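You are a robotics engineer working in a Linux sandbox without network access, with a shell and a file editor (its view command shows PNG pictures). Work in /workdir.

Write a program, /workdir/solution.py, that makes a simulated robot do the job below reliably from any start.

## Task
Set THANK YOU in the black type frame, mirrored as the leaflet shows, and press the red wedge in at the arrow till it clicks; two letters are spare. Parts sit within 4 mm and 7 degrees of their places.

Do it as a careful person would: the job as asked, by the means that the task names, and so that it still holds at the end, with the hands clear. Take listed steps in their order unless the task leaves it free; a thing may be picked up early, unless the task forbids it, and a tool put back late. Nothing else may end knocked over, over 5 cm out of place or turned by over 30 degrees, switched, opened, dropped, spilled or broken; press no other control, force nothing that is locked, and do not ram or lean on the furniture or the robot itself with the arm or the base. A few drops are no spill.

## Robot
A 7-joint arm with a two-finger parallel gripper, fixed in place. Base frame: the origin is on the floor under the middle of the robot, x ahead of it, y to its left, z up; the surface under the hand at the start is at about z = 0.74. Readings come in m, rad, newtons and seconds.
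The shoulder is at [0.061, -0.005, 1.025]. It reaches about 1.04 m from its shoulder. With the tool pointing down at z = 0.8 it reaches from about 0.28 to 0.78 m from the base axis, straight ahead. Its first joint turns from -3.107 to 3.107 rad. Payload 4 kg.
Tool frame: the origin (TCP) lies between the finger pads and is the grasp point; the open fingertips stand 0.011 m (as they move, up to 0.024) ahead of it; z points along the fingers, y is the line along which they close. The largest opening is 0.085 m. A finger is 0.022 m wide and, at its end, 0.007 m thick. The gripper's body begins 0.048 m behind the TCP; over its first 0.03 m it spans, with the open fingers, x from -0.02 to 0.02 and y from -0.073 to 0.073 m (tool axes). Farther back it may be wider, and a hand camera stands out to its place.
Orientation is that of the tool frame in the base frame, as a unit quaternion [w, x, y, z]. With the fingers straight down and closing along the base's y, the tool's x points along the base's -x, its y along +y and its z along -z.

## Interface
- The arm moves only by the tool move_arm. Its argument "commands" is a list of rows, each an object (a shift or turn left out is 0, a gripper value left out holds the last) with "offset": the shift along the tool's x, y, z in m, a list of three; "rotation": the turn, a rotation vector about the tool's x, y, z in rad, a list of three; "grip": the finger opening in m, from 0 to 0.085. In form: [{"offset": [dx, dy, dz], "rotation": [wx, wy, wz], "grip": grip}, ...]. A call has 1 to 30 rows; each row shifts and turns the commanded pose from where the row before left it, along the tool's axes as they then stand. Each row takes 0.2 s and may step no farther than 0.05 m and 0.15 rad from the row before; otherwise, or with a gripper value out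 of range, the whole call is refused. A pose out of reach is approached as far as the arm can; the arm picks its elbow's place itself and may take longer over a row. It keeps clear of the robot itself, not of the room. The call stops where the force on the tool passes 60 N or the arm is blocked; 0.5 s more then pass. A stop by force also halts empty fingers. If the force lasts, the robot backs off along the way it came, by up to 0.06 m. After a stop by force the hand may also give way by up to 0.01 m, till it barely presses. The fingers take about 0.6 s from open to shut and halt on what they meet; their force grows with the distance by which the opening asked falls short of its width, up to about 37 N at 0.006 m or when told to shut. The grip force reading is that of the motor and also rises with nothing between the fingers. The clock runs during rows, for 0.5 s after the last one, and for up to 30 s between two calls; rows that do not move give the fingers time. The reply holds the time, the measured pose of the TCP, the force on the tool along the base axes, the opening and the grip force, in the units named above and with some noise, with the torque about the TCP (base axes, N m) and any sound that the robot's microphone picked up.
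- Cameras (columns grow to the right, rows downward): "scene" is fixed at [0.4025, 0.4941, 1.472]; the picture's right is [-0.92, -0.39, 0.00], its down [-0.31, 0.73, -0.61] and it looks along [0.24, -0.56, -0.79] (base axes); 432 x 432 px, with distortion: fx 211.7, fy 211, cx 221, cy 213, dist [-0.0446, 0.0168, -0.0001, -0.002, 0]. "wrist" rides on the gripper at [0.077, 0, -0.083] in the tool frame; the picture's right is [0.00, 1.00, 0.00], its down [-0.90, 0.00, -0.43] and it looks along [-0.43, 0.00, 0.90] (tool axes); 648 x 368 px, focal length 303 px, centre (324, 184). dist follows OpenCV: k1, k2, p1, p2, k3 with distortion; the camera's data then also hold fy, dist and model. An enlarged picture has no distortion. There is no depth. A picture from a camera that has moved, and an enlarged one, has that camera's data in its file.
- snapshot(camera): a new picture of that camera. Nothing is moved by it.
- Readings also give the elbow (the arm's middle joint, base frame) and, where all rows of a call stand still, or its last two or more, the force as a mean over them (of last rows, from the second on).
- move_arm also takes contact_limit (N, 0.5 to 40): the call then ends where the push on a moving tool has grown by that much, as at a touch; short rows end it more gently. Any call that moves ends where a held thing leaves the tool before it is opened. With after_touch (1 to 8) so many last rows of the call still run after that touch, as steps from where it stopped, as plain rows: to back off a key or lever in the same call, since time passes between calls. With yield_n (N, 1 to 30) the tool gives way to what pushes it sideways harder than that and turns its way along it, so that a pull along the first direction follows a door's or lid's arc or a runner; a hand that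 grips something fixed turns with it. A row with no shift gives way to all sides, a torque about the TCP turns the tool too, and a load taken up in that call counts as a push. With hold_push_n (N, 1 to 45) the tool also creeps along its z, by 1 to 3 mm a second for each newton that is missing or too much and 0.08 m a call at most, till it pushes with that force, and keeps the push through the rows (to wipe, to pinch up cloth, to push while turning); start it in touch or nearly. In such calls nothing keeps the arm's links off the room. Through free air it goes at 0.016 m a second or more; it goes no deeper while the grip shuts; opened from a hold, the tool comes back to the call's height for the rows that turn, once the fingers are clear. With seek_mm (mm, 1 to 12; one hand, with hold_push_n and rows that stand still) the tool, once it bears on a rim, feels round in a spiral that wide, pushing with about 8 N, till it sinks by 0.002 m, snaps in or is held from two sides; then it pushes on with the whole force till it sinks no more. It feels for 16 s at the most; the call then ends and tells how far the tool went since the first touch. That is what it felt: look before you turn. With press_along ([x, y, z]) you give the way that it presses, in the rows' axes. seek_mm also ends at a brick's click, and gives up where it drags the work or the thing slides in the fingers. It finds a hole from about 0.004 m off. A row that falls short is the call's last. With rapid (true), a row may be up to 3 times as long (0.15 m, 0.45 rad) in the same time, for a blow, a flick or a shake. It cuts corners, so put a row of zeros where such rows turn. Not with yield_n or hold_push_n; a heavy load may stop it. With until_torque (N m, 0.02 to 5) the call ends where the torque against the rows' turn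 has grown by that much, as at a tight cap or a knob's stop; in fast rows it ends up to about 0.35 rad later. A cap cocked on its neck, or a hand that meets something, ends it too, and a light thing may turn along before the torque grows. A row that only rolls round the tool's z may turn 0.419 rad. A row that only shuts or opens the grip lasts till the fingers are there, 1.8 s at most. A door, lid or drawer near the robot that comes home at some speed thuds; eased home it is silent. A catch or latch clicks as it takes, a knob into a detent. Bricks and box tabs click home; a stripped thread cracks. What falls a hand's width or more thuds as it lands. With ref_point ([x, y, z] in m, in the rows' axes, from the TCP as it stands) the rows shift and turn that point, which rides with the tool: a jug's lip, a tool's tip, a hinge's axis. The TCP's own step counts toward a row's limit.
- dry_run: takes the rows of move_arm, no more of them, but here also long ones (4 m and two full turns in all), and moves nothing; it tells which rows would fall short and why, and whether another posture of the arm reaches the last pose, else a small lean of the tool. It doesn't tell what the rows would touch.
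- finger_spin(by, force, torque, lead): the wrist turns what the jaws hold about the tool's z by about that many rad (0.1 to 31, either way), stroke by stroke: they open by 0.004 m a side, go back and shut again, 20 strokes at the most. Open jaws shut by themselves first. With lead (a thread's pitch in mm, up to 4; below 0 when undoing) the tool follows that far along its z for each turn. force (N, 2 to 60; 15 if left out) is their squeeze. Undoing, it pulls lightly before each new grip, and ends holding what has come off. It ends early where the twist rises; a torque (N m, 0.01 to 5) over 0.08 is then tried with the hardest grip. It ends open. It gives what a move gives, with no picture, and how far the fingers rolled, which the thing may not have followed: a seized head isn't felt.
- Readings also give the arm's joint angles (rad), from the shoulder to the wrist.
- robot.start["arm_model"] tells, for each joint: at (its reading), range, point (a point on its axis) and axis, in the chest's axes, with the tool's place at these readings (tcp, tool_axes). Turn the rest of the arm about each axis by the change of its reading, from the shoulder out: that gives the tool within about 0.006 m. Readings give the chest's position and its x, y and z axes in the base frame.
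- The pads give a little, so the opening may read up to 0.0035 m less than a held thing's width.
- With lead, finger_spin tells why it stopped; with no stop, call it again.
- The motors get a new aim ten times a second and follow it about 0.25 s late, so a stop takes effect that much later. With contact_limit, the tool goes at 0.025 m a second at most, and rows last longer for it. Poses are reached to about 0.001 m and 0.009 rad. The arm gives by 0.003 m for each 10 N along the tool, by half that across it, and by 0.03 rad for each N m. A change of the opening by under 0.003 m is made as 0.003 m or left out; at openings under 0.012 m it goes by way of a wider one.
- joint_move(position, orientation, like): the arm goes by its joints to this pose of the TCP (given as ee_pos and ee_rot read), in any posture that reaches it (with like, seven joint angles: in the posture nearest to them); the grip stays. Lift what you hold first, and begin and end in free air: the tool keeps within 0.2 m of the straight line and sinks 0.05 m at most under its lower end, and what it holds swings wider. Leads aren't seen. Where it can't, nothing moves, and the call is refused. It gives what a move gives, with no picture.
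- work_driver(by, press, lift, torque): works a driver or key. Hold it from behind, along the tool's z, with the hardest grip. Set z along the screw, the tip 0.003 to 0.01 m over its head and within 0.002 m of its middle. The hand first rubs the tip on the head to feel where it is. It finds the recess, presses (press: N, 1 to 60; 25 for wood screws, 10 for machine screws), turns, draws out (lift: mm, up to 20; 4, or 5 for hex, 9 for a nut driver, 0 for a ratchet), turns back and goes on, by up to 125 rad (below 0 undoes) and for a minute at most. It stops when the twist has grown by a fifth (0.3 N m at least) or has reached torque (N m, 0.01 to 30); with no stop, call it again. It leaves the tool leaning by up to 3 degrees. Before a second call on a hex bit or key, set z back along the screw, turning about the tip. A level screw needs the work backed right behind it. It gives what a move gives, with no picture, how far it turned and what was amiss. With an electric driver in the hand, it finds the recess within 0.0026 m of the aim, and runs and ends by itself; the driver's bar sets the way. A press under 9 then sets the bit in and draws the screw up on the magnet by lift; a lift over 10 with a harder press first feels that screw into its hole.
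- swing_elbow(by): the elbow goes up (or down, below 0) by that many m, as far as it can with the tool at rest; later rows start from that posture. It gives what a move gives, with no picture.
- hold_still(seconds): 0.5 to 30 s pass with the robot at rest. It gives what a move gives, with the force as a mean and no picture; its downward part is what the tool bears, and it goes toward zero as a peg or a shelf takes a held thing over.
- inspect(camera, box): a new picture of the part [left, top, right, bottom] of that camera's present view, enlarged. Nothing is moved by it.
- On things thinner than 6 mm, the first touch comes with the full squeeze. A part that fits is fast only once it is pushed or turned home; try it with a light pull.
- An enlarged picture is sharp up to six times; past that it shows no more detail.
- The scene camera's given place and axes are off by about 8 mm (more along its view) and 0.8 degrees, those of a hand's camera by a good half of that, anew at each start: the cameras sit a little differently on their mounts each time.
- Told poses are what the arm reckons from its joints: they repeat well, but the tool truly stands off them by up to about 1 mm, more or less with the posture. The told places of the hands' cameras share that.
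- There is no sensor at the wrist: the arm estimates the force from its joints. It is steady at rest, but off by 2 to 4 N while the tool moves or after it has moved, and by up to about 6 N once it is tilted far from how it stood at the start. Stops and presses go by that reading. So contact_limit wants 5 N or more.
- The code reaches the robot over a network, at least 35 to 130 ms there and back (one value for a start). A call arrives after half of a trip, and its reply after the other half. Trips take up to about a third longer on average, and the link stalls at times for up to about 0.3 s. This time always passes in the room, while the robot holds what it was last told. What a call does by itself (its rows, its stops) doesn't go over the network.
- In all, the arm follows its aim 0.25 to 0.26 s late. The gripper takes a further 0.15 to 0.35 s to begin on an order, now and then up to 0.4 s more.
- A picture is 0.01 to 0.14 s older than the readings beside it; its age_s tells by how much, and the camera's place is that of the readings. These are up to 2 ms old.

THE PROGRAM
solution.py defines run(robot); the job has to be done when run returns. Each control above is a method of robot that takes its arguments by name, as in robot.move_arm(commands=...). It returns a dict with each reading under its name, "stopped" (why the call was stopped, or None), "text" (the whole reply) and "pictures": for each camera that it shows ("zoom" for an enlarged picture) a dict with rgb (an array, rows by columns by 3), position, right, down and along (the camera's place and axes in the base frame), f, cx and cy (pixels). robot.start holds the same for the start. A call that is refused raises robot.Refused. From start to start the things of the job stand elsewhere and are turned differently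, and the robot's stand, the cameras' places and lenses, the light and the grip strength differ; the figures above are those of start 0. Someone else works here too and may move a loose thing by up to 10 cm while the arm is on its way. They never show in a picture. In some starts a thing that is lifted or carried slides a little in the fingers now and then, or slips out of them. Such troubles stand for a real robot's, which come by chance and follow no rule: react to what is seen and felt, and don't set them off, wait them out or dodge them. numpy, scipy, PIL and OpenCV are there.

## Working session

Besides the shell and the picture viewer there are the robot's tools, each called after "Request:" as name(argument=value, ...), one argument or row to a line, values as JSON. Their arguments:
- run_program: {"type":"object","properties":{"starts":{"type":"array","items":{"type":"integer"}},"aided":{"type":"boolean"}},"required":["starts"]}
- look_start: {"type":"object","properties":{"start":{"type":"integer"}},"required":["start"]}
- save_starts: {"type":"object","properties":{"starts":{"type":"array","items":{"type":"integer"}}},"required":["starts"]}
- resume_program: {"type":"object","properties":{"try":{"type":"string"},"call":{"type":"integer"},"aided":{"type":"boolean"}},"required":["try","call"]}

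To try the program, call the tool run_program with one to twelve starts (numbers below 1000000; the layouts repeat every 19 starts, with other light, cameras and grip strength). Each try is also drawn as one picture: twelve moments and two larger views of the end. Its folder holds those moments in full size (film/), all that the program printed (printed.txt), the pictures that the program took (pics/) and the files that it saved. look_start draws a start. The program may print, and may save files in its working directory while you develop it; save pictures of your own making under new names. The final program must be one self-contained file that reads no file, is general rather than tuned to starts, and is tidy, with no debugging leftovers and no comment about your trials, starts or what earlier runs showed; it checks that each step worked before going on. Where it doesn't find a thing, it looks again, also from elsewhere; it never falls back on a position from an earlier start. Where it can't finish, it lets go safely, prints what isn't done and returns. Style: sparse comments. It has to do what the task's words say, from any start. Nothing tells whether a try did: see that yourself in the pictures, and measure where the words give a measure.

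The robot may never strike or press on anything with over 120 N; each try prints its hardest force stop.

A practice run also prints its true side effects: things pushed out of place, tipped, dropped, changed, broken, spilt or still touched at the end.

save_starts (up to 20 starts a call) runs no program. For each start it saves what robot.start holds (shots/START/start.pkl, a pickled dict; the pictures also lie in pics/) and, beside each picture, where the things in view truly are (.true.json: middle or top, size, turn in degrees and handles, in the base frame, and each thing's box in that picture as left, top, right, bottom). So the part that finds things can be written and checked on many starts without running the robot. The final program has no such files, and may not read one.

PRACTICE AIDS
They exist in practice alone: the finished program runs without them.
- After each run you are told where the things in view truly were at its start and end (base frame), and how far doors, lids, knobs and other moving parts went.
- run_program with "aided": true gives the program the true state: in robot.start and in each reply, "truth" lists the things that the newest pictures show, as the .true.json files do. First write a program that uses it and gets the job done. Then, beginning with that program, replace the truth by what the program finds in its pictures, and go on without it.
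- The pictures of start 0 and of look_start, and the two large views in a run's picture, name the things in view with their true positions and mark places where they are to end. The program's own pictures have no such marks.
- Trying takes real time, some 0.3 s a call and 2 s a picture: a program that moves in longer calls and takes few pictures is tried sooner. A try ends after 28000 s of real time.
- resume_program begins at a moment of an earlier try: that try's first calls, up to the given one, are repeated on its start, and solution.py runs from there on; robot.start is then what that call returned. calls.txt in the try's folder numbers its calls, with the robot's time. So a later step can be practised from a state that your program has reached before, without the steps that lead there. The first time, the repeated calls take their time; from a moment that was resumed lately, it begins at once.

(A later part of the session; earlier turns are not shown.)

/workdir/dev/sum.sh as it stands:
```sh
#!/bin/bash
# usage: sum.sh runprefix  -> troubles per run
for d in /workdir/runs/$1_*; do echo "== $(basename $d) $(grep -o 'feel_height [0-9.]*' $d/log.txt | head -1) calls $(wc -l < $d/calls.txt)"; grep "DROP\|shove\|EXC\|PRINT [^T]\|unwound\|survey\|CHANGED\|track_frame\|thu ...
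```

Request:
run_program(
  starts=[40,43,45,46,50,52,54,56],
  aided=true,
)

```text
start 40: the program ran to its end; ended at 2062 s after 1149 calls; force stops 0; side effects: none; picture: runs/036_start40/film.png
truly, at the start (base frame, m): letter t type block middle [0.717, -0.177, 0.762], turned -97.0 degrees; letter h type block middle [0.744, 0.028, 0.762], turned -77.0 degrees; letter a type block middle [0.682, -0.459, 0.762], turned 33.0 degrees; letter n type block middle [0.605, 0.245, 0.762], turned 14.0 degrees; letter k type block middle [0.65, -0.024, 0.762], turned 137.0 degrees; heart type block middle [0.756, -0.331, 0.762], turned -77.0 degrees; letter y type block middle [0.605, 0.08, 0.762], turned -88.0 degrees; letter o type block middle [0.766, -0.441, 0.762], turned -74.0 degrees; letter u type block middle [0.624, 0.196, 0.762], turned -75.0 degrees; heart type block middle [0.729, -0.021, 0.762], turned 158.0 degrees; spacing bar middle [0.497, 0.003, 0.758], turned -108.0 degrees; spacing bar middle [0.559, -0.507, 0.758], turned 77.0 degrees; red locking wedge middle [0.502, -0.208, 0.757], turned -106.0 degrees; letter e type block middle [0.605, -0.35, 0.762], turned -94.0 degrees; black type frame middle [0.615, -0.135, 0.758], turned -90.0 degrees; green project board middle [0.615, -0.135, 0.745], turned -90.0 degrees
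truly, at the end (base frame, m): letter t type block middle [0.652, -0.182, 0.767], turned -90.0 degrees; letter h type block middle [0.652, -0.158, 0.767], turned -90.0 degrees; letter a type block middle [0.652, -0.134, 0.767], turned -90.0 degrees; letter n type block middle [0.652, -0.11, 0.767], turned 90.0 degrees; letter k type block middle [0.652, -0.086, 0.767], turned -90.0 degrees; heart type block middle [0.608, -0.182, 0.767], turned -90.0 degrees; letter y type block middle [0.607, -0.158, 0.767], turned -90.0 degrees; letter o type block middle [0.605, -0.134, 0.767], turned -90.0 degrees; letter u type block middle [0.608, -0.11, 0.767], turned -90.0 degrees; heart type block middle [0.607, -0.086, 0.767], turned -90.0 degrees; spacing bar middle [0.63, -0.135, 0.763], turned -90.0 degrees; spacing bar middle [0.567, -0.015, 0.758], turned 180.0 degrees; red locking wedge middle [0.502, -0.208, 0.757], turned -106.0 degrees; black type frame middle [0.615, -0.135, 0.758], turned -90.0 degrees; green project board middle [0.615, -0.135, 0.745], turned -90.0 degrees; letter v type block middle [0.68, -0.28, 0.762], turned -85.0 degrees
Stopping: no more headway
Not set: bar, wedge
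The wedge has not clicked in.

start 43: the program ran to its end; ended at 1466 s after 796 calls; force stops 0; side effects: none; picture: runs/036_start43/film.png
truly, at the start (base frame, m): letter t type block middle [0.737, -0.368, 0.762], turned 177.0 degrees; letter h type block middle [0.758, -0.107, 0.762], turned 159.0 degrees; letter a type block middle [0.613, -0.541, 0.762], turned -40.0 degrees; letter n type block middle [0.617, 0.127, 0.762], turned 136.0 degrees; letter k type block middle [0.738, 0.024, 0.762], turned 52.0 degrees; heart type block middle [0.694, -0.071, 0.762], turned -11.0 degrees; letter y type block middle [0.585, 0.017, 0.762], turned 54.0 degrees; letter o type block middle [0.708, -0.513, 0.762], turned 60.0 degrees; letter u type block middle [0.73, 0.078, 0.762], turned 131.0 degrees; heart type block middle [0.741, -0.033, 0.762], turned 58.0 degrees; spacing bar middle [0.436, -0.075, 0.755], turned -127.0 degrees; spacing bar middle [0.434, -0.295, 0.754], turned 60.0 degrees; red locking wedge middle [0.543, -0.043, 0.757], turned 16.0 degrees; black type frame middle [0.615, -0.185, 0.758], turned -90.0 degrees; green project board middle [0.615, -0.185, 0.745], turned -90.0 degrees
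truly, at the end (base frame, m): letter t type block middle [0.652, -0.232, 0.767], turned -90.0 degrees; letter h type block middle [0.652, -0.208, 0.767], turned -90.0 degrees; letter a type block middle [0.652, -0.184, 0.767], turned -90.0 degrees; letter n type block middle [0.652, -0.16, 0.767], turned 90.0 degrees; letter k type block middle [0.652, -0.136, 0.767], turned -90.0 degrees; heart type block middle [0.608, -0.136, 0.767], turned -90.0 degrees; letter y type block middle [0.608, -0.208, 0.767], turned -90.0 degrees; letter o type block middle [0.608, -0.184, 0.767], turned -90.0 degrees; letter u type block middle [0.608, -0.16, 0.767], turned -90.0 degrees; heart type block middle [0.608, -0.232, 0.767], turned -90.0 degrees; spacing bar middle [0.586, -0.184, 0.763], turned -90.0 degrees; spacing bar middle [0.63, -0.184, 0.763], turned 90.0 degrees; red locking wedge middle [0.571, -0.185, 0.766], turned -89.0 degrees; black type frame middle [0.615, -0.185, 0.758], turned -90.0 degrees; green project board middle [0.615, -0.185, 0.745], turned -90.0 degrees; letter v type block middle [0.68, -0.33, 0.762], turned -85.0 degrees
THANK YOU is set and the wedge has clicked in.

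start 45: the program ran to its end; ended at 1432 s after 801 calls; force stops 0; side effects: none; picture: runs/036_start45/film.png
truly, at the start (base frame, m): letter t type block middle [0.576, -0.348, 0.762], turned 130.0 degrees; letter h type block middle [0.735, -0.043, 0.762], turned 138.0 degrees; letter a type block middle [0.76, -0.458, 0.762], turned 171.0 degrees; letter n type block middle [0.609, 0.162, 0.762], turned 99.0 degrees; letter k type block middle [0.647, -0.033, 0.762], turned 177.0 degrees; heart type block middle [0.717, -0.279, 0.762], turned 146.0 degrees; letter y type block middle [0.597, -0.054, 0.762], turned -179.0 degrees; letter o type block middle [0.663, -0.47, 0.762], turned 173.0 degrees; letter u type block middle [0.651, 0.07, 0.762], turned 48.0 degrees; heart type block middle [0.753, -0.192, 0.762], turned 24.0 degrees; spacing bar middle [0.425, -0.085, 0.754], turned -41.0 degrees; spacing bar middle [0.491, -0.433, 0.758], turned -136.0 degrees; red locking wedge middle [0.434, -0.308, 0.747], turned -76.0 degrees; black type frame middle [0.615, -0.185, 0.758], turned -90.0 degrees; green project board middle [0.615, -0.185, 0.745], turned -90.0 degrees; letter e type block middle [0.605, -0.4, 0.762], turned -94.0 degrees
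truly, at the end (base frame, m): letter t type block middle [0.652, -0.232, 0.767], turned -90.0 degrees; letter h type block middle [0.652, -0.208, 0.767], turned -90.0 degrees; letter a type block middle [0.652, -0.184, 0.767], turned -90.0 degrees; letter n type block middle [0.652, -0.16, 0.767], turned 90.0 degrees; letter k type block middle [0.652, -0.136, 0.767], turned -90.0 degrees; heart type block middle [0.608, -0.232, 0.767], turned -90.0 degrees; letter y type block middle [0.608, -0.208, 0.767], turned -90.0 degrees; letter o type block middle [0.608, -0.184, 0.767], turned 90.0 degrees; letter u type block middle [0.608, -0.16, 0.767], turned -90.0 degrees; heart type block middle [0.608, -0.136, 0.767], turned -90.0 degrees; spacing bar middle [0.586, -0.185, 0.763], turned -90.0 degrees; spacing bar middle [0.63, -0.184, 0.763], turned -90.0 degrees; red locking wedge middle [0.571, -0.185, 0.766], turned 90.0 degrees; black type frame middle [0.615, -0.185, 0.758], turned -90.0 degrees; green project board middle [0.615, -0.185, 0.745], turned -90.0 degrees; letter v type block middle [0.68, -0.33, 0.762], turned -85.0 degrees
THANK YOU is set and the wedge has clicked in.

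start 46: the program ran to its end; ended at 1653 s after 890 calls; force stops 0; side effects: none; picture: runs/036_start46/film.png
truly, at the start (base frame, m): letter t type block middle [0.765, 0.059, 0.762], turned 175.0 degrees; letter h type block middle [0.747, 0.105, 0.762], turned 90.0 degrees; letter a type block middle [0.68, -0.341, 0.762], turned 143.0 degrees; letter n type block middle [0.633, 0.284, 0.762], turned 107.0 degrees; letter k type block middle [0.65, 0.179, 0.762], turned -69.0 degrees; heart type block middle [0.739, -0.018, 0.762], turned -58.0 degrees; letter y type block middle [0.726, 0.185, 0.762], turned 164.0 degrees; letter o type block middle [0.568, -0.355, 0.762], turned -86.0 degrees; letter u type block middle [0.697, 0.315, 0.762], turned -135.0 degrees; heart type block middle [0.753, -0.192, 0.762], turned 161.0 degrees; spacing bar middle [0.488, -0.109, 0.758], turned -90.0 degrees; spacing bar middle [0.456, -0.305, 0.758], turned 163.0 degrees; red locking wedge middle [0.432, -0.034, 0.752], turned -164.0 degrees; black type frame middle [0.615, -0.035, 0.758], turned -90.0 degrees; green project board middle [0.615, -0.035, 0.745], turned -90.0 degrees; letter v type block middle [0.68, -0.18, 0.762], turned -85.0 degrees
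truly, at the end (base frame, m): letter t type block middle [0.652, -0.082, 0.767], turned -90.0 degrees; letter h type block middle [0.652, -0.058, 0.767], turned 90.0 degrees; letter a type block middle [0.652, -0.034, 0.767], turned -90.0 degrees; letter n type block middle [0.652, -0.01, 0.767], turned 90.0 degrees; letter k type block middle [0.652, 0.014, 0.767], turned -90.0 degrees; heart type block middle [0.608, 0.014, 0.767], turned -90.0 degrees; letter y type block middle [0.608, -0.058, 0.767], turned -90.0 degrees; letter o type block middle [0.608, -0.034, 0.767], turned -90.0 degrees; letter u type block middle [0.608, -0.01, 0.767], turned -90.0 degrees; heart type block middle [0.637, -0.161, 0.762], turned 8.0 degrees; spacing bar middle [0.63, -0.034, 0.763], turned -90.0 degrees; spacing bar middle [0.503, -0.221, 0.758], turned 141.0 degrees; red locking wedge middle [0.432, -0.034, 0.752], turned -164.0 degrees; letter v type block middle [0.68, -0.184, 0.762], turned -79.0 degrees; black type frame middle [0.615, -0.035, 0.758], turned -90.0 degrees; letter e type block middle [0.605, -0.25, 0.762], turned -94.0 degrees
Stopping: no more headway
Not set: heart, bar, wedge
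The wedge has not clicked in.

start 50: the program ran to its end; ended at 981 s after 507 calls; force stops 0; side effects: none; picture: runs/036_start50/film.png
truly, at the start (base frame, m): letter t type block middle [0.63, -0.159, 0.762], turned -25.0 degrees; letter h type block middle [0.729, 0.062, 0.762], turned -177.0 degrees; letter a type block middle [0.751, -0.267, 0.762], turned -165.0 degrees; letter n type block middle [0.744, 0.285, 0.762], turned -67.0 degrees; letter k type block middle [0.731, -0.2, 0.762], turned -30.0 degrees; heart type block middle [0.721, -0.053, 0.762], turned -71.0 degrees; letter y type block middle [0.713, 0.11, 0.762], turned -79.0 degrees; letter o type block middle [0.761, -0.34, 0.762], turned -81.0 degrees; letter u type block middle [0.603, 0.312, 0.762], turned 68.0 degrees; heart type block middle [0.66, 0.1, 0.762], turned -93.0 degrees; spacing bar middle [0.436, 0.2, 0.754], turned 64.0 degrees; spacing bar middle [0.45, -0.131, 0.757], turned -148.0 degrees; red locking wedge middle [0.501, 0.013, 0.757], turned -11.0 degrees
truly, at the end (base frame, m): letter t type block middle [0.652, -0.082, 0.767], turned -90.0 degrees; heart type block middle [0.721, -0.053, 0.762], turned -71.0 degrees; letter y type block middle [0.626, -0.03, 0.788], turned -90.0 degrees; letter o type block middle [0.608, -0.034, 0.767], turned 91.0 degrees; letter u type block middle [0.608, -0.01, 0.767], turned -90.0 degrees; heart type block middle [0.608, 0.014, 0.767], turned -90.0 degrees; spacing bar middle [0.63, -0.034, 0.763], turned 90.0 degrees; spacing bar middle [0.45, -0.131, 0.757], turned -148.0 degrees; red locking wedge middle [0.501, 0.013, 0.757], turned -11.0 degrees; black type frame middle [0.615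, -0.035, 0.758], turned -90.0 degrees; green project board middle [0.615, -0.035, 0.745], turned -90.0 degrees; pack of backing boards middle [0.55, 0.655, 0.749], turned -2.0 degrees
Stopping: Y is not to be found
Not set: Y, heart, bar, wedge
The wedge has not clicked in.

start 52: the program ran to its end; ended at 1930 s after 862 calls; force stops 0; side effects: none; picture: runs/036_start52/film.png
truly, at the start (base frame, m): letter t type block middle [0.726, -0.152, 0.762], turned -1.0 degrees; letter h type block middle [0.755, 0.115, 0.762], turned -88.0 degrees; letter a type block middle [0.71, -0.349, 0.762], turned 157.0 degrees; letter n type block middle [0.754, 0.263, 0.762], turned 41.0 degrees; letter k type block middle [0.749, 0.04, 0.762], turned 139.0 degrees; heart type block middle [0.733, -0.247, 0.762], turned 76.0 degrees; letter y type block middle [0.631, 0.161, 0.762], turned 45.0 degrees; letter o type block middle [0.645, -0.383, 0.762], turned -57.0 degrees; letter u type block middle [0.575, 0.226, 0.762], turned 110.0 degrees; heart type block middle [0.626, 0.083, 0.762], turned -36.0 degrees; spacing bar middle [0.454, 0.19, 0.758], turned 2.0 degrees; spacing bar middle [0.481, -0.191, 0.758], turned -100.0 degrees; red locking wedge middle [0.501, 0.085, 0.757], turned -168.0 degrees; letter e type block middle [0.605, -0.25, 0.762], turned -94.0 degrees; letter v type block middle [0.68, -0.18, 0.762], turned -85.0 degrees; black type frame middle [0.615, -0.035, 0.758], turned -90.0 degrees
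truly, at the end (base frame, m): letter t type block middle [0.652, -0.082, 0.767], turned -90.0 degrees; letter h type block middle [0.652, -0.058, 0.767], turned -90.0 degrees; letter a type block middle [0.652, -0.034, 0.767], turned -90.0 degrees; letter n type block middle [0.652, -0.01, 0.767], turned -90.0 degrees; letter k type block middle [0.652, 0.014, 0.767], turned -90.0 degrees; heart type block middle [0.608, -0.083, 0.767], turned -90.0 degrees; letter y type block middle [0.608, -0.058, 0.767], turned -90.0 degrees; letter o type block middle [0.608, -0.034, 0.767], turned -90.0 degrees; letter u type block middle [0.608, -0.01, 0.767], turned -90.0 degrees; heart type block middle [0.608, 0.014, 0.767], turned -90.0 degrees; spacing bar middle [0.63, -0.034, 0.763], turned 90.0 degrees; spacing bar middle [0.586, -0.035, 0.763], turned -90.0 degrees; red locking wedge middle [0.571, -0.035, 0.766], turned -90.0 degrees; black type frame middle [0.615, -0.035, 0.758], turned -90.0 degrees; green project board middle [0.615, -0.035, 0.745], turned -90.0 degrees; letter v type block middle [0.68, -0.18, 0.762], turned -85.0 degrees
THANK YOU is set and the wedge has clicked in.

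start 54: the program ran to its end; ended at 963 s after 563 calls; force stops 0; side effects: none; picture: runs/036_start54/film.png
truly, at the start (base frame, m): letter t type block middle [0.677, -0.014, 0.762], turned -2.0 degrees; letter h type block middle [0.749, -0.002, 0.762], turned -58.0 degrees; letter a type block middle [0.753, -0.433, 0.762], turned -129.0 degrees; letter n type block middle [0.733, 0.104, 0.762], turned 4.0 degrees; letter k type block middle [0.728, -0.285, 0.762], turned 164.0 degrees; heart type block middle [0.664, -0.347, 0.762], turned 172.0 degrees; letter y type block middle [0.731, -0.108, 0.762], turned 140.0 degrees; letter o type block middle [0.708, -0.494, 0.762], turned -92.0 degrees; letter u type block middle [0.587, 0.241, 0.762], turned 72.0 degrees; heart type block middle [0.747, 0.052, 0.762], turned 164.0 degrees; spacing bar middle [0.476, 0.111, 0.758], turned 148.0 degrees; spacing bar middle [0.5, -0.265, 0.758], turned 158.0 degrees; red locking wedge middle [0.465, -0.034, 0.757], turned 155.0 degrees; black type frame middle [0.615, -0.135, 0.758], turned -90.0 degrees; green project board middle [0.615, -0.135, 0.745], turned -90.0 degrees
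truly, at the end (base frame, m): letter t type block middle [0.652, -0.182, 0.767], turned -90.0 degrees; letter h type block middle [0.652, -0.158, 0.767], turned -90.0 degrees; letter a type block middle [0.652, -0.134, 0.767], turned -90.0 degrees; letter n type block middle [0.652, -0.11, 0.767], turned 90.0 degrees; letter k type block middle [0.652, -0.086, 0.767], turned -90.0 degrees; heart type block middle [0.608, -0.182, 0.767], turned -90.0 degrees; letter y type block middle [0.608, -0.158, 0.767], turned -90.0 degrees; letter o type block middle [0.608, -0.134, 0.767], turned 90.0 degrees; letter u type block middle [0.608, -0.11, 0.767], turned -90.0 degrees; heart type block middle [0.608, -0.086, 0.767], turned -90.0 degrees; spacing bar middle [0.63, -0.134, 0.763], turned 90.0 degrees; spacing bar middle [0.586, -0.135, 0.763], turned 90.0 degrees; red locking wedge middle [0.571, -0.135, 0.766], turned 90.0 degrees; black type frame middle [0.615, -0.135, 0.758], turned -90.0 degrees; green project board middle [0.615, -0.135, 0.745], turned -90.0 degrees; letter v type block middle [0.68, -0.28, 0.762], turned -85.0 degrees
THANK YOU is set and the wedge has clicked in.

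start 56: the program ran to its end; ended at 1398 s after 775 calls; force stops 0; side effects: none; picture: runs/036_start56/film.png
truly, at the start (base frame, m): letter t type block middle [0.654, -0.3, 0.762], turned 64.0 degrees; letter h type block middle [0.719, 0.003, 0.762], turned 12.0 degrees; letter a type block middle [0.712, -0.406, 0.762], turned 175.0 degrees; letter n type block middle [0.584, 0.268, 0.762], turned 29.0 degrees; letter k type block middle [0.75, 0.083, 0.762], turned 17.0 degrees; heart type block middle [0.752, -0.105, 0.762], turned -100.0 degrees; letter y type block middle [0.576, 0.102, 0.762], turned -109.0 degrees; letter o type block middle [0.715, -0.36, 0.762], turned -113.0 degrees; letter u type block middle [0.748, 0.179, 0.762], turned 79.0 degrees; heart type block middle [0.601, -0.197, 0.762], turned -96.0 degrees; spacing bar middle [0.467, 0.084, 0.758], turned -72.0 degrees; spacing bar middle [0.503, -0.246, 0.758], turned -32.0 degrees; red locking wedge middle [0.424, -0.094, 0.747], turned -75.0 degrees; black type frame middle [0.615, -0.085, 0.758], turned -90.0 degrees; green project board middle [0.615, -0.085, 0.745], turned -90.0 degrees
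truly, at the end (base frame, m): letter t type block middle [0.652, -0.132, 0.767], turned -90.0 degrees; letter h type block middle [0.652, -0.108, 0.767], turned -90.0 degrees; letter a type block middle [0.652, -0.084, 0.767], turned -90.0 degrees; letter n type block middle [0.652, -0.06, 0.767], turned 90.0 degrees; letter k type block middle [0.652, -0.036, 0.767], turned -90.0 degrees; heart type block middle [0.608, -0.132, 0.767], turned -90.0 degrees; letter y type block middle [0.608, -0.108, 0.767], turned -90.0 degrees; letter o type block middle [0.608, -0.084, 0.767], turned 90.0 degrees; letter u type block middle [0.608, -0.06, 0.767], turned -90.0 degrees; heart type block middle [0.608, -0.036, 0.767], turned -90.0 degrees; spacing bar middle [0.586, -0.085, 0.763], turned -90.0 degrees; spacing bar middle [0.63, -0.084, 0.763], turned -90.0 degrees; red locking wedge middle [0.571, -0.085, 0.766], turned 90.0 degrees; black type frame middle [0.615, -0.085, 0.758], turned -90.0 degrees; green project board middle [0.615, -0.085, 0.745], turned -90.0 degrees; letter v type block middle [0.68, -0.23, 0.762], turned -85.0 degrees
THANK YOU is set and the wedge has clicked in.
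```

```bash
cd /workdir; dev/sum.sh 036 150 30 | grep -v "CHANGED\|track_frame moved [12]\."
```

```text
== 036_start40 feel_height 754.82 calls 1149
[118] DROP A [102.39 -74.34  72.59]
[120]   EXC fill 'practice drop') [0.01 0.6  0.38] [0.4, -1.9, 1.8] 20.1 0.0
[189] DROP T [51.25 33.1  72.59]
[191]   EXC fill 'practice drop') [-0.8   0.37  0.31] [-1.0, -0.3, 1.8] 20.1 0.1
[267] DROP bar [ 4.27 -5.24 69.87]
[269]   EXC fill 'practice drop') [-0.34 -0.4   0.39] [-2.0, -0.8, 0.2] 4.3 0.1
[293] DROP bar [ 5.66 -4.86 69.67]
[295]   EXC fill 'practice drop') [ 0.04 -0.75  0.65] [-1.3, -0.3, -0.5] 4.3 0.2
[526]   EXC fill 'no room for the fingers beside bar') [-1.2   0.42 -1.01] [-0.7, 0.0, -0.5] 13.9 23.4
[560]   EXC fill 'no room for the fingers beside bar') [-0.33  0.04 -0.92] [0.4, 0.3, 0.5] 13.9 22.4
[619] DROP heart [117.99 -89.37  76.16]
[621]   EXC put_down 'practice drop') [-0.35  0.46  0.69] [-0.8, 0.7, 0.4] 20.1 0.2
[645] DROP bar [-75.43 -47.58  73.65]
[647]   EXC put_down 'practice drop') [ 0.19 -0.14  0.15] [-0.5, 1.0, 0.0] 4.0 0.0
[694]   EXC fill 'no room for the fingers beside bar') [-0.12  1.2   0.77] [-0.1, 0.9, 0.3] 13.9 23.8
[726]   EXC fill 'no room for the fingers beside bar') [ 0.89 -0.17  0.18] [0.3, 0.4, 1.1] 13.9 24.9
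[758]   EXC fill 'no room for the fingers beside bar') [-0.08 -0.45 -0.02] [-0.4, 0.0, -1.3] 13.9 24.4
[790]   EXC fill 'no room for the fingers beside bar') [ 0.04 -0.77  0.39] [-0.6, 0.7, -0.5] 13.9 25.3
[821]   EXC fill 'no room for the fingers beside bar') [ 0.42 -0.8   0.59] [-0.6, 0.9, 0.2] 13.9 22.8
[852]   EXC fill 'no room for the fingers beside bar') [ 0.38  0.96 -1.1 ] [0.1, 2.2, -0.5] 13.9 23.9
[885]   EXC fill 'no room for the fingers beside bar') [ 1.   -0.36  0.6 ] [0.0, 0.6, 0.3] 13.9 24.7
[917]   EXC fill 'no room for the fingers beside bar') [-0.78  0.27  0.1 ] [0.5, 1.3, 1.0] 13.9 22.7
[949]   EXC fill 'no room for the fingers beside bar') [0.44 0.21 0.3 ] [-0.3, 0.5, -0.7] 13.9 24.3
[978] DROP bar [ -6.2  -41.8   69.28]
[980]   EXC fill 'practice drop') [0.3  0.54 0.6 ] [-0.5, 0.9, 0.1] 4.0 0.0
[1006]   EXC fill 'no room for the fingers beside bar') [ 0.56 -1.24 -0.83] [-2.2, 1.0, 0.7] 13.9 24.3
[1038]   EXC fill 'no room for the fingers beside bar') [-0.57  0.75 -0.18] [-0.4, -0.4, -0.7] 13.9 25.2
[1068]   EXC fill 'no room for the fingers beside bar') [-0.34 -0.67 -0.09] [-0.4, 0.6, -0.1] 13.9 24.6
[1101]   EXC fill 'no room for the fingers beside bar') [-0.19  0.11  0.11] [-1.2, 1.2, -1.1] 13.9 21.0
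== 036_start43 feel_height 755.22 calls 796
[47] DROP K [-44.81  33.99  70.68]
[49]   EXC fill 'practice drop') [-0.01  0.15 -0.8 ] [1.0, 0.6, -0.4] 20.0 0.0
[94] DROP A [ 113.22 -122.73   64.89]
[96]   EXC put_down 'practice drop') [-0.07  0.11 -0.5 ] [0.7, -0.3, -1.3] 20.0 0.0
[142] DROP H [-265.6   -52.05   65.49]
[144]   EXC put_down 'practice drop') [-1.21 -0.07  0.1 ] [-0.6, -0.5, -0.8] 20.0 0.1
[345] DROP O [ 26.01 -41.32  72.55]
[347]   EXC fill 'practice drop') [-0.23  0.83  0.24] [-0.9, 0.2, -1.0] 20.0 0.1
[440] DROP Y [-168.31  -26.89   72.37]
[442]   EXC fill 'practice drop') [0.18 0.19 0.07] [1.0, -0.6, -1.5] 20.0 0.0
[547] DROP bar [  4.16 -41.82  69.68]
[549]   EXC fill 'practice drop') [-0.42 -0.22  0.99] [0.1, 1.9, -2.3] 4.0 0.0
[573] DROP bar [  73.49 -106.79   72.45]
[575]   EXC put_down 'practice drop') [ 0.06 -0.12 -0.97] [0.6, 1.2, -0.1] 3.6 0.1
== 036_start45 feel_height 755.22 calls 801
[43] DROP K [-62.67  34.29  71.78]
[45]   EXC fill 'practice drop') [ 0.57 -0.25 -0.1 ] [-0.2, 0.6, -0.8] 20.0 0.1
[135] DROP N [-99.49  23.68  71.82]
[137]   EXC fill 'practice drop') [-0.63 -0.42 -0.95] [-0.1, -0.7, 0.0] 20.0 0.1
[199]   EXC fill 'stopped in row 25: the held thing left the tool') [0. 0. 0.] [-0.3, -0.6, 0.7] 20.0 0.0
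[218] DROP A [ 5.36 28.1  73.36]
[220]   EXC fill 'practice drop') [0.29 0.39 0.78] [-0.7, -0.2, -0.2] 20.0 0.1
[261] DROP H [18.63 37.96 72.88]
[263]   EXC fill 'practice drop') [-0.46  0.02  0.29] [0.2, 0.0, -0.8] 20.0 0.0
[421] DROP heart [-6.52 21.08 71.6 ]
[423]   EXC fill 'practice drop') [ 0.22  0.24 -0.33] [-1.1, -1.1, -1.3] 20.0 0.1
[468] DROP block [  65.98 -100.33   69.81]
[470]   EXC put_down 'practice drop') [-0.35 -0.5  -0.84] [-0.5, -1.0, -0.9] 14.0 0.0
[489] DROP heart [-121.53  -67.47   66.19]
[491]   EXC put_down 'practice drop') [-0.98 -0.21  0.7 ] [0.1, 1.2, 0.1] 14.0 0.0
== 036_start46 feel_height 755.12 calls 890
[204]   EXC fill 'stopped in row 6: the held thing left the tool') [0. 0. 0.] [-0.4, -0.5, -0.7] 3.1 0.2
[230] DROP bar [ 13.85 -20.82  67.62]
[232]   EXC fill 'practice drop') [ 0.25  0.01 -1.09] [0.4, -0.1, -0.4] 4.1 0.1
[388]   EXC take 'heart is no longer where it was') [-0.23  0.66  0.28] [-1.4, -2.3, -1.3] 41.5 0.1
[410] DROP heart [59.59 47.25 72.43]
[412]   EXC fill 'practice drop') [-0.05  0.21  0.42] [0.2, -0.2, 0.1] 19.9 0.0
[452]   EXC take 'the fingers missed block') [0.14 0.22 0.5 ] [-1.0, -0.3, 1.3] 23.3 27.5
[480]   EXC take 'the fingers missed block') [ 0.26 -0.75  0.1 ] [-0.5, 0.0, -0.6] 23.3 27.7
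[507]   EXC take 'the fingers missed block') [ 0.31 -0.39  0.1 ] [-0.6, 1.1, -0.5] 23.3 27.5
[536]   EXC take 'the fingers missed block') [ 0.34 -0.64 -0.4 ] [-0.9, 0.4, -0.3] 23.3 27.4
[565]   EXC take 'the fingers missed block') [-0.27  0.28 -1.  ] [-0.2, 0.8, 0.8] 23.3 28.2
[592]   EXC take 'the fingers missed block') [-0.39 -0.12 -0.8 ] [-0.5, 0.4, 0.9] 23.3 27.9
[619]   EXC take 'the fingers missed block') [ 0.05 -0.22 -0.3 ] [-0.2, -0.9, 1.9] 23.3 28.2
[647]   EXC take 'the fingers missed block') [ 0.05 -0.76  0.8 ] [0.2, -0.2, 0.4] 23.3 27.6
[676]   EXC take 'the fingers missed block') [0.41 0.24 0.2 ] [0.2, 0.2, 1.1] 23.5 27.9
[706]   EXC take 'the fingers missed block') [-0.56 -0.33 -0.1 ] [0.6, -1.4, 0.4] 23.3 27.8
[735]   EXC take 'the fingers missed block') [-0.61  0.18 -0.2 ] [-0.1, -0.8, 0.2] 23.5 27.8
[764]   EXC take 'the fingers missed block') [-0.5   0.18 -0.2 ] [-0.2, -0.2, 0.2] 23.3 28.2
[792]   EXC take 'the fingers missed block') [-0.03  0.52 -0.1 ] [-0.7, -1.4, -0.8] 23.3 28.3
[821]   EXC take 'the fingers missed block') [-0.19 -0.55 -0.1 ] [-0.2, 0.2, 2.2] 23.3 28.4
[850]   EXC take 'the fingers missed block') [0.25 0.27 0.36] [-0.8, -1.0, 0.6] 23.5 27.9
[877]   EXC take 'the fingers missed block') [ 0.59  0.28 -0.1 ] [-0.7, -0.7, -0.3] 23.3 28.5
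[888] PRINT Stopping: no more headway
[890] PRINT Not set: heart, bar, wedge
== 036_start50 feel_height 755.12 calls 507
[142] DROP A [114.22 -50.46  71.42]
[144]   EXC fill 'practice drop') [-0.34  0.06 -0.61] [0.3, -0.1, -0.6] 20.1 0.1
[257] DROP bar [ 5.25 -4.51 68.63]
[259]   EXC fill 'practice drop') [ 0.39 -0.73  0.74] [-0.4, -0.3, 0.0] 4.1 0.1
[414] DROP Y [-5.61 11.17 71.23]
[416]   EXC fill 'practice drop') [ 0.7   0.01 -0.85] [0.5, -0.9, 0.1] 20.1 0.1
[449] survey wedge0.87 V0.78 heart0.89 E0.81 K0.71 N0.60 A0.34 H0.69 T0.75 bar0.53 heart0.72 U0.54 O0.36 bar0.85 suspects [] (5.5s)
[464] survey wedge0.87 V0.78 heart0.89 E0.81 K0.71 N0.60 A0.34 H0.69 T0.75 bar0.53 heart0.72 U0.54 O0.36 bar0.85 suspects [(0.22, [0.79, -0.26])] (4.6
[485] survey wedge0.87 V0.78 heart0.89 E0.81 K0.71 N0.60 A0.34 H0.69 T0.75 bar0.53 heart0.72 U0.54 O0.36 bar0.85 suspects [(0.22, [0.43, -0.13])] (4.9
[505] survey wedge0.87 V0.78 heart0.89 E0.81 K0.71 N0.60 A0.34 H0.69 T0.75 bar0.53 heart0.72 U0.54 O0.36 bar0.80 suspects [] (4.6s)
[505]   EXC fill ('Y is not to be found') [-2.31 -1.26  2.  ] [-1.0, -0.8, -0.9] 85.3 0.1
[505] PRINT Stopping: Y is not to be found
[507] PRINT Not set: Y, heart, bar, wedge
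== 036_start52 feel_height 755.22 calls 862
[42] DROP K [-50.37  51.24  71.98]
[44]   EXC fill 'practice drop') [-0.02  0.3   0.09] [-0.3, -1.3, -1.4] 20.0 0.0
[348] DROP Y [-30.49  -3.31  72.41]
[350]   EXC fill 'practice drop') [0.03 0.48 0.73] [-2.4, -0.5, 0.4] 20.0 0.0
[416] DROP heart [51.88 -9.34 74.38]
[418]   EXC fill 'practice drop') [ 0.66 -0.31  1.3 ] [-1.7, 0.3, 0.5] 20.0 0.1
[504] DROP bar [ 20.33 -51.57  67.48]
[506]   EXC fill 'practice drop') [-0.22  0.2  -1.13] [-1.5, -0.1, -1.7] 4.0 0.1
[538] DROP bar [  9.86 -46.15  68.28]
[540]   EXC fill 'practice drop') [-1.01 -0.13 -0.48] [-1.2, -2.7, 0.1] 4.0 0.0
[559] slide shove bar@[584.26 -69.5  769.11] top[0 1 0] yaw-90 tilt6 s0.73 shift [ -0.06 -25.     0.  ] top True (0.0s)
[574] slide shove bar@[583.96 -69.91 769.77] top[0 1 0] yaw-90 tilt6 s0.73 shift [ -0.06 -25.     0.  ] top True (0.0s)
[589] slide shove bar@[584.2  -69.68 769.13] top[0 1 0] yaw-90 tilt6 s0.71 shift [ -0.05 -25.     0.  ] top True (0.0s)
[605] slide shove bar@[584.29 -38.89 769.73] top[0 1 0] yaw-90 tilt6 s0.69 shift [ 0.01  6.   -0.  ] top False (0.1s)
[622] slide shove bar@[584.41 -62.81 768.47] top[0 1 0] yaw-90 tilt6 s0.73 shift [ -0. -25.   0.] top True (0.0s)
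[636] slide shove bar@[584.28 -63.15 768.95] top[0 1 0] yaw-90 tilt6 s0.80 shift [ -0. -25.   0.] top True (0.0s)
[650] slide shove bar@[584.47 -62.99 768.67] top[0 1 0] yaw-90 tilt6 s0.86 shift [  0.01 -25.     0.  ] top True (0.0s)
[663] slide shove bar@[584.37 -62.97 768.87] top[0 1 0] yaw-90 tilt6 s0.77 shift [ -0.01 -25.     0.  ] top True (0.0s)
[677] slide shove bar@[584.14 -88.34 769.21] top[0 1 0] yaw-90 tilt6 s0.69 shift [ -0.03 -50.     0.  ] top True (0.0s)
== 036_start54 feel_height 754.22 calls 563
[256]   EXC fill 'stopped in row 20: the held thing left the tool') [0. 0. 0.] [0.1, 1.0, 1.0] 20.0 0.0
[275] DROP heart [-45.22  -9.82  72.75]
[277]   EXC fill 'practice drop') [0.17 0.34 0.17] [-0.5, 0.3, 1.5] 20.0 0.1
[342] DROP O [ 28.22 -25.85  72.94]
[344]   EXC fill 'practice drop') [-0.29 -0.27 -0.04] [0.0, 0.0, 0.1] 20.0 0.1
[514] DROP wedge [ -9.22 -44.46  72.31]
[516]   EXC fill 'practice drop') [-0.15 -0.38 -0.77] [0.3, -0.1, -1.1] 4.1 0.1
== 036_start56 feel_height 754.72 calls 775
[168] DROP H [-71.41  93.72  71.02]
[170]   EXC fill 'practice drop') [ 0.09  0.28 -0.62] [-0.9, -3.1, 0.2] 19.9 0.0
[190] DROP H [-22.57  63.91  72.01]
[192]   EXC fill 'practice drop') [ 0.12 -0.05  0.35] [-0.4, -2.0, 0.7] 19.9 0.0
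[234] DROP block [-102.82  -27.81   71.7 ]
[236]   EXC put_down 'practice drop') [-0.35 -0.7   0.6 ] [2.1, -2.9, 1.0] 14.1 0.0
[280] DROP block [-232.35  -61.72   62.2 ]
[282]   EXC put_down 'practice drop') [-0.29 -0.25 -0.04] [0.9, -2.7, 1.9] 14.1 0.0
[448] DROP O [ 175.23 -123.09   64.53]
[450]   EXC put_down 'practice drop') [-0.62 -0.97 -0.4 ] [0.3, -1.9, -0.1] 14.1 0.1
[548] DROP bar [-144.31 -132.9    68.32]
[550]   EXC fill 'practice drop') [ 0.11  0.2  -0.3 ] [-0.2, -0.4, -0.6] 4.0 0.1
[673] DROP wedge [ 60.94 -72.82  74.59]
[675]   EXC fill 'practice drop') [0.06 0.18 0.9 ] [0.8, -2.0, 1.3] 4.0 0.1
```

```bash
cd /workdir; for x in "40 480 600" "46 385 482" "50 410 466" "52 536 760"; do set -- $x; echo "== $1"; grep -v "  tip\|PRINT Trying\|recover " runs/036_start$1/log.txt | awk -v a=$2 -v b=$3 '{n=substr($1,2)+0} n>=a&&n<=b' | sed 's/K | N | A | H | T | /R1 /' | cut -c1-215 | head -24; done
```

```text
== 40
[483] review R1 ba | he | U | O d(1.3 -3.4 0.5) a3 s0.80 | Y d(1.8 -1.6 0.4) a4 s0.74 (4.2s)
[485] examine heart [ 0.49 -0.28  0.76] -> heart@[ 491.32 -284.71  759.82] top[0 0 1] yaw-30 tilt0 s0.90 nv1 (0.8s)
[492] take heart@[ 490.69 -284.3   759.82] top[0 0 1] yaw-30 tilt0 s0.90 ang [-30.  -0.   0.] w30 o41 gap30.1 strain0.00 (0.1s)
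[508] review R1 ba | he | U | O d(-0.9 -3.2 -0.1) a0 s0.73 | Y | he (5.1s)
[516] examine bar [ 0.56 -0.51  0.76] -> bar@[ 559.56 -506.13  757.83] top[0 0 1] yaw-103 tilt0 s0.68 nv3 (1.9s)
[523] take bar@[ 559.62 -506.14  757.83] top[0 0 1] yaw-103 tilt0 s0.68 ang [-103.   -0.    0.] w14 o25 gap13.9 strain0.78 (0.2s)
[526]   EXC fill 'no room for the fingers beside bar') [-1.2   0.42 -1.01] [-0.7, 0.0, -0.5] 13.9 23.4
[531]   !! move_arm stopped in row 9: the force on the tool changed by [] [0.5649, -0.015, 0.7837] [-2.1, 0.8, 1.4]
[539] review R1 ba | he | U | O d(-0.8 -3.5 0.4) a0 s0.73 | Y | he (4.3s)
[548] examine bar [ 0.56 -0.01  0.76] -> bar@[565.4  -15.29 757.82] top[0 0 1] yaw0 tilt0 s0.75 nv3 (2.2s)
[556] take bar@[565.33 -15.22 757.82] top[0 0 1] yaw0 tilt0 s0.75 ang [0. 0. 0.] w14 o25 gap13.9 strain0.00 (0.9s)
[560]   EXC fill 'no room for the fingers beside bar') [-0.33  0.04 -0.92] [0.4, 0.3, 0.5] 13.9 22.4
[564]   !! move_arm stopped in row 9: the force on the tool changed by [] [0.5643, -0.015, 0.7833] [-1.4, 0.8, 1.6]
[572] review R1 ba | he | U | O d(-0.8 -3.2 0.4) a0 s0.73 | Y | he (5.7s)
[580] examine bar [ 0.56 -0.01  0.76] -> bar@[565.06 -14.88 757.82] top[0 0 1] yaw180 tilt0 s0.67 nv3 (10.4s)
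[588] take bar@[564.93 -14.83 757.83] top[0 0 1] yaw180 tilt0 s0.67 ang [-0. -0. -0.] w14 o25 gap13.9 strain0.00 (0.9s)
== 46
[385] examine heart [ 0.75 -0.19  0.76] -> heart@[ 753.26 -191.92  760.12] top[0 0 1] yaw161 tilt0 s0.89 nv1 (0.7s)
[388]   EXC take 'heart is no longer where it was') [-0.23  0.66  0.28] [-1.4, -2.3, -1.3] 41.5 0.1
[397] review R1 ba | he | U | O | Y (8.0s)
[402] examine heart [ 0.71 -0.1   0.76] -> heart@[ 713.   -101.94  760.12] top[0 0 1] yaw153 tilt0 s0.89 nv1 (0.8s)
[409] take heart@[ 713.06 -101.86  760.12] top[0 0 1] yaw153 tilt0 s0.89 ang [-27.  -0.   0.] w30 o41 gap30.0 strain0.01 (0.1s)
[410] DROP heart [59.59 47.25 72.43]
[412]   EXC fill 'practice drop') [-0.05  0.21  0.42] [0.2, -0.2, 0.1] 19.9 0.0
[421] review R1 ba | he | U | O | Y (4.1s)
[435] examine None [ 0.66 -0.16  0.76] -> block@[ 659.58 -157.68  762.12] top[-1  0  0] yaw-45 tilt0 s0.64 nv3 (23.7s)
[445] examine block [ 0.66 -0.16  0.76] -> block@[ 659.73 -157.41  762.12] top[-1  0  0] yaw-61 tilt0 s0.61 nv3 (3.8s)
[452]   EXC take 'the fingers missed block') [0.14 0.22 0.5 ] [-1.0, -0.3, 1.3] 23.3 27.5
[460] review R1 ba | he | U | O | Y (4.1s)
[474] examine block [ 0.66 -0.16  0.76] -> block@[ 658.28 -157.83  762.12] top[-1  0  0] yaw85 tilt0 s0.67 nv3 (3.7s)
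[480]   EXC take 'the fingers missed block') [ 0.26 -0.75  0.1 ] [-0.5, 0.0, -0.6] 23.3 27.7
== 50
[413] take Y@[712.86 111.29 760.12] top[0 0 1] yaw-79 tilt0 s0.91 ang [-79.  -0.   0.] w30 o41 gap29.9 strain0.03 (0.1s)
[414] DROP Y [-5.61 11.17 71.23]
[416]   EXC fill 'practice drop') [ 0.7   0.01 -0.85] [0.5, -0.9, 0.1] 20.1 0.1
[422] review K | N | A d(-0.7 0.0 0.2) a0 s0.34 | H | T | ba | he | U | O d(-0.3 -0.6 0.3) a1 s0.36 (4.6s)
[433] examine None [0.42 0.21 0.75] -> None nv3 (22.8s)
[449] survey wedge0.87 V0.78 heart0.89 E0.81 K0.71 N0.60 A0.34 H0.69 T0.75 bar0.53 heart0.72 U0.54 O0.36 bar0.85 suspects [] (5.5s)
[464] survey wedge0.87 V0.78 heart0.89 E0.81 K0.71 N0.60 A0.34 H0.69 T0.75 bar0.53 heart0.72 U0.54 O0.36 bar0.85 suspects [(0.22, [0.79, -0.26])] (4.6s)
== 52
[537] take bar@[562.95 -57.22 774.69] top[0 0 1] yaw-91 tilt1 s0.85 ang [-91.   0.   1.] w14 o25 gap14.0 strain0.00 (0.2s)
[538] DROP bar [  9.86 -46.15  68.28]
[540]   EXC fill 'practice drop') [-1.01 -0.13 -0.48] [-1.2, -2.7, 0.1] 4.0 0.0
[547] review R1 ba d(-0.3 1.2 0.0) a0 s0.87 | he | O | U | Y | he | STRAY bar@[584.79 -44.11 768.43] top[0 1 0] yaw-90 tilt5 s0.89 (9.8s)
[556] examine bar [ 0.58 -0.04  0.77] -> bar@[584.32 -44.5  769.11] top[0 1 0] yaw-90 tilt6 s0.73 nv3 (3.7s)
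[559] slide shove bar@[584.26 -69.5  769.11] top[0 1 0] yaw-90 tilt6 s0.73 shift [ -0.06 -25.     0.  ] top True (0.0s)
[564] review R1 ba | he | O | U | Y | he | STRAY bar@[584.94 -55.53 769.3 ] top[0 1 0] yaw-89 tilt2 s0.72 (5.9s)
[571] examine bar [ 0.58 -0.06  0.77] -> bar@[584.01 -44.91 769.77] top[0 1 0] yaw-90 tilt6 s0.73 nv3 (9.7s)
[574] slide shove bar@[583.96 -69.91 769.77] top[0 1 0] yaw-90 tilt6 s0.73 shift [ -0.06 -25.     0.  ] top True (0.0s)
[579] review R1 ba | he | O | U | Y | he | STRAY bar@[584.65 -56.79 771.07] top[0 1 0] yaw-90 tilt4 s0.61 (6.1s)
[586] examine bar [ 0.58 -0.06  0.77] -> bar@[584.25 -44.68 769.13] top[0 1 0] yaw-90 tilt6 s0.71 nv3 (10.0s)
[589] slide shove bar@[584.2  -69.68 769.13] top[0 1 0] yaw-90 tilt6 s0.71 shift [ -0.05 -25.     0.  ] top True (0.0s)
[594] review R1 ba d(-0.2 1.2 0.0) a0 s0.89 | he | O | U | Y | he | STRAY bar@[584.88 -55.87 769.45] top[0 1 0] yaw-89 tilt3 s0.73 (5.9s)
[601] examine bar [ 0.58 -0.06  0.77] -> bar@[584.28 -44.89 769.73] top[0 1 0] yaw-90 tilt6 s0.69 nv3 (10.1s)
[605] slide shove bar@[584.29 -38.89 769.73] top[0 1 0] yaw-90 tilt6 s0.69 shift [ 0.01  6.   -0.  ] top False (0.1s)
[612] track_frame moved 1.1 [615.67 -36.29] -90.07 (0.9s)
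[612] review R1 ba d(-0.1 1.4 0.0) a0 s0.86 | he | O | U | Y | he | STRAY bar@[585.32 -38.41 767.97] top[0 1 0] yaw-90 tilt5 s0.89 (6.3s)
[619] examine bar [ 0.58 -0.04  0.77] -> bar@[584.41 -37.81 768.47] top[0 1 0] yaw-90 tilt6 s0.73 nv3 (10.3s)
[622] slide shove bar@[584.41 -62.81 768.47] top[0 1 0] yaw-90 tilt6 s0.73 shift [ -0. -25.   0.] top True (0.0s)
[627] track_frame moved 1.0 [615.24 -35.34] -90.10 (0.9s)
[627] review R1 ba | he | O | U | Y | he | STRAY bar@[585.32 -58.12 762.35] top[0 1 0] yaw-90 tilt0 s0.49 (6.2s)
[633] examine bar [ 0.58 -0.06  0.76] -> bar@[584.29 -38.15 768.95] top[0 1 0] yaw-90 tilt6 s0.80 nv3 (3.9s)
[636] slide shove bar@[584.28 -63.15 768.95] top[0 1 0] yaw-90 tilt6 s0.80 shift [ -0. -25.   0.] top True (0.0s)
[640] review R1 ba | he | O | U | Y | he | STRAY bar@[585.25 -57.94 762.35] top[0 1 0] yaw-90 tilt0 s0.51 (5.9s)
```

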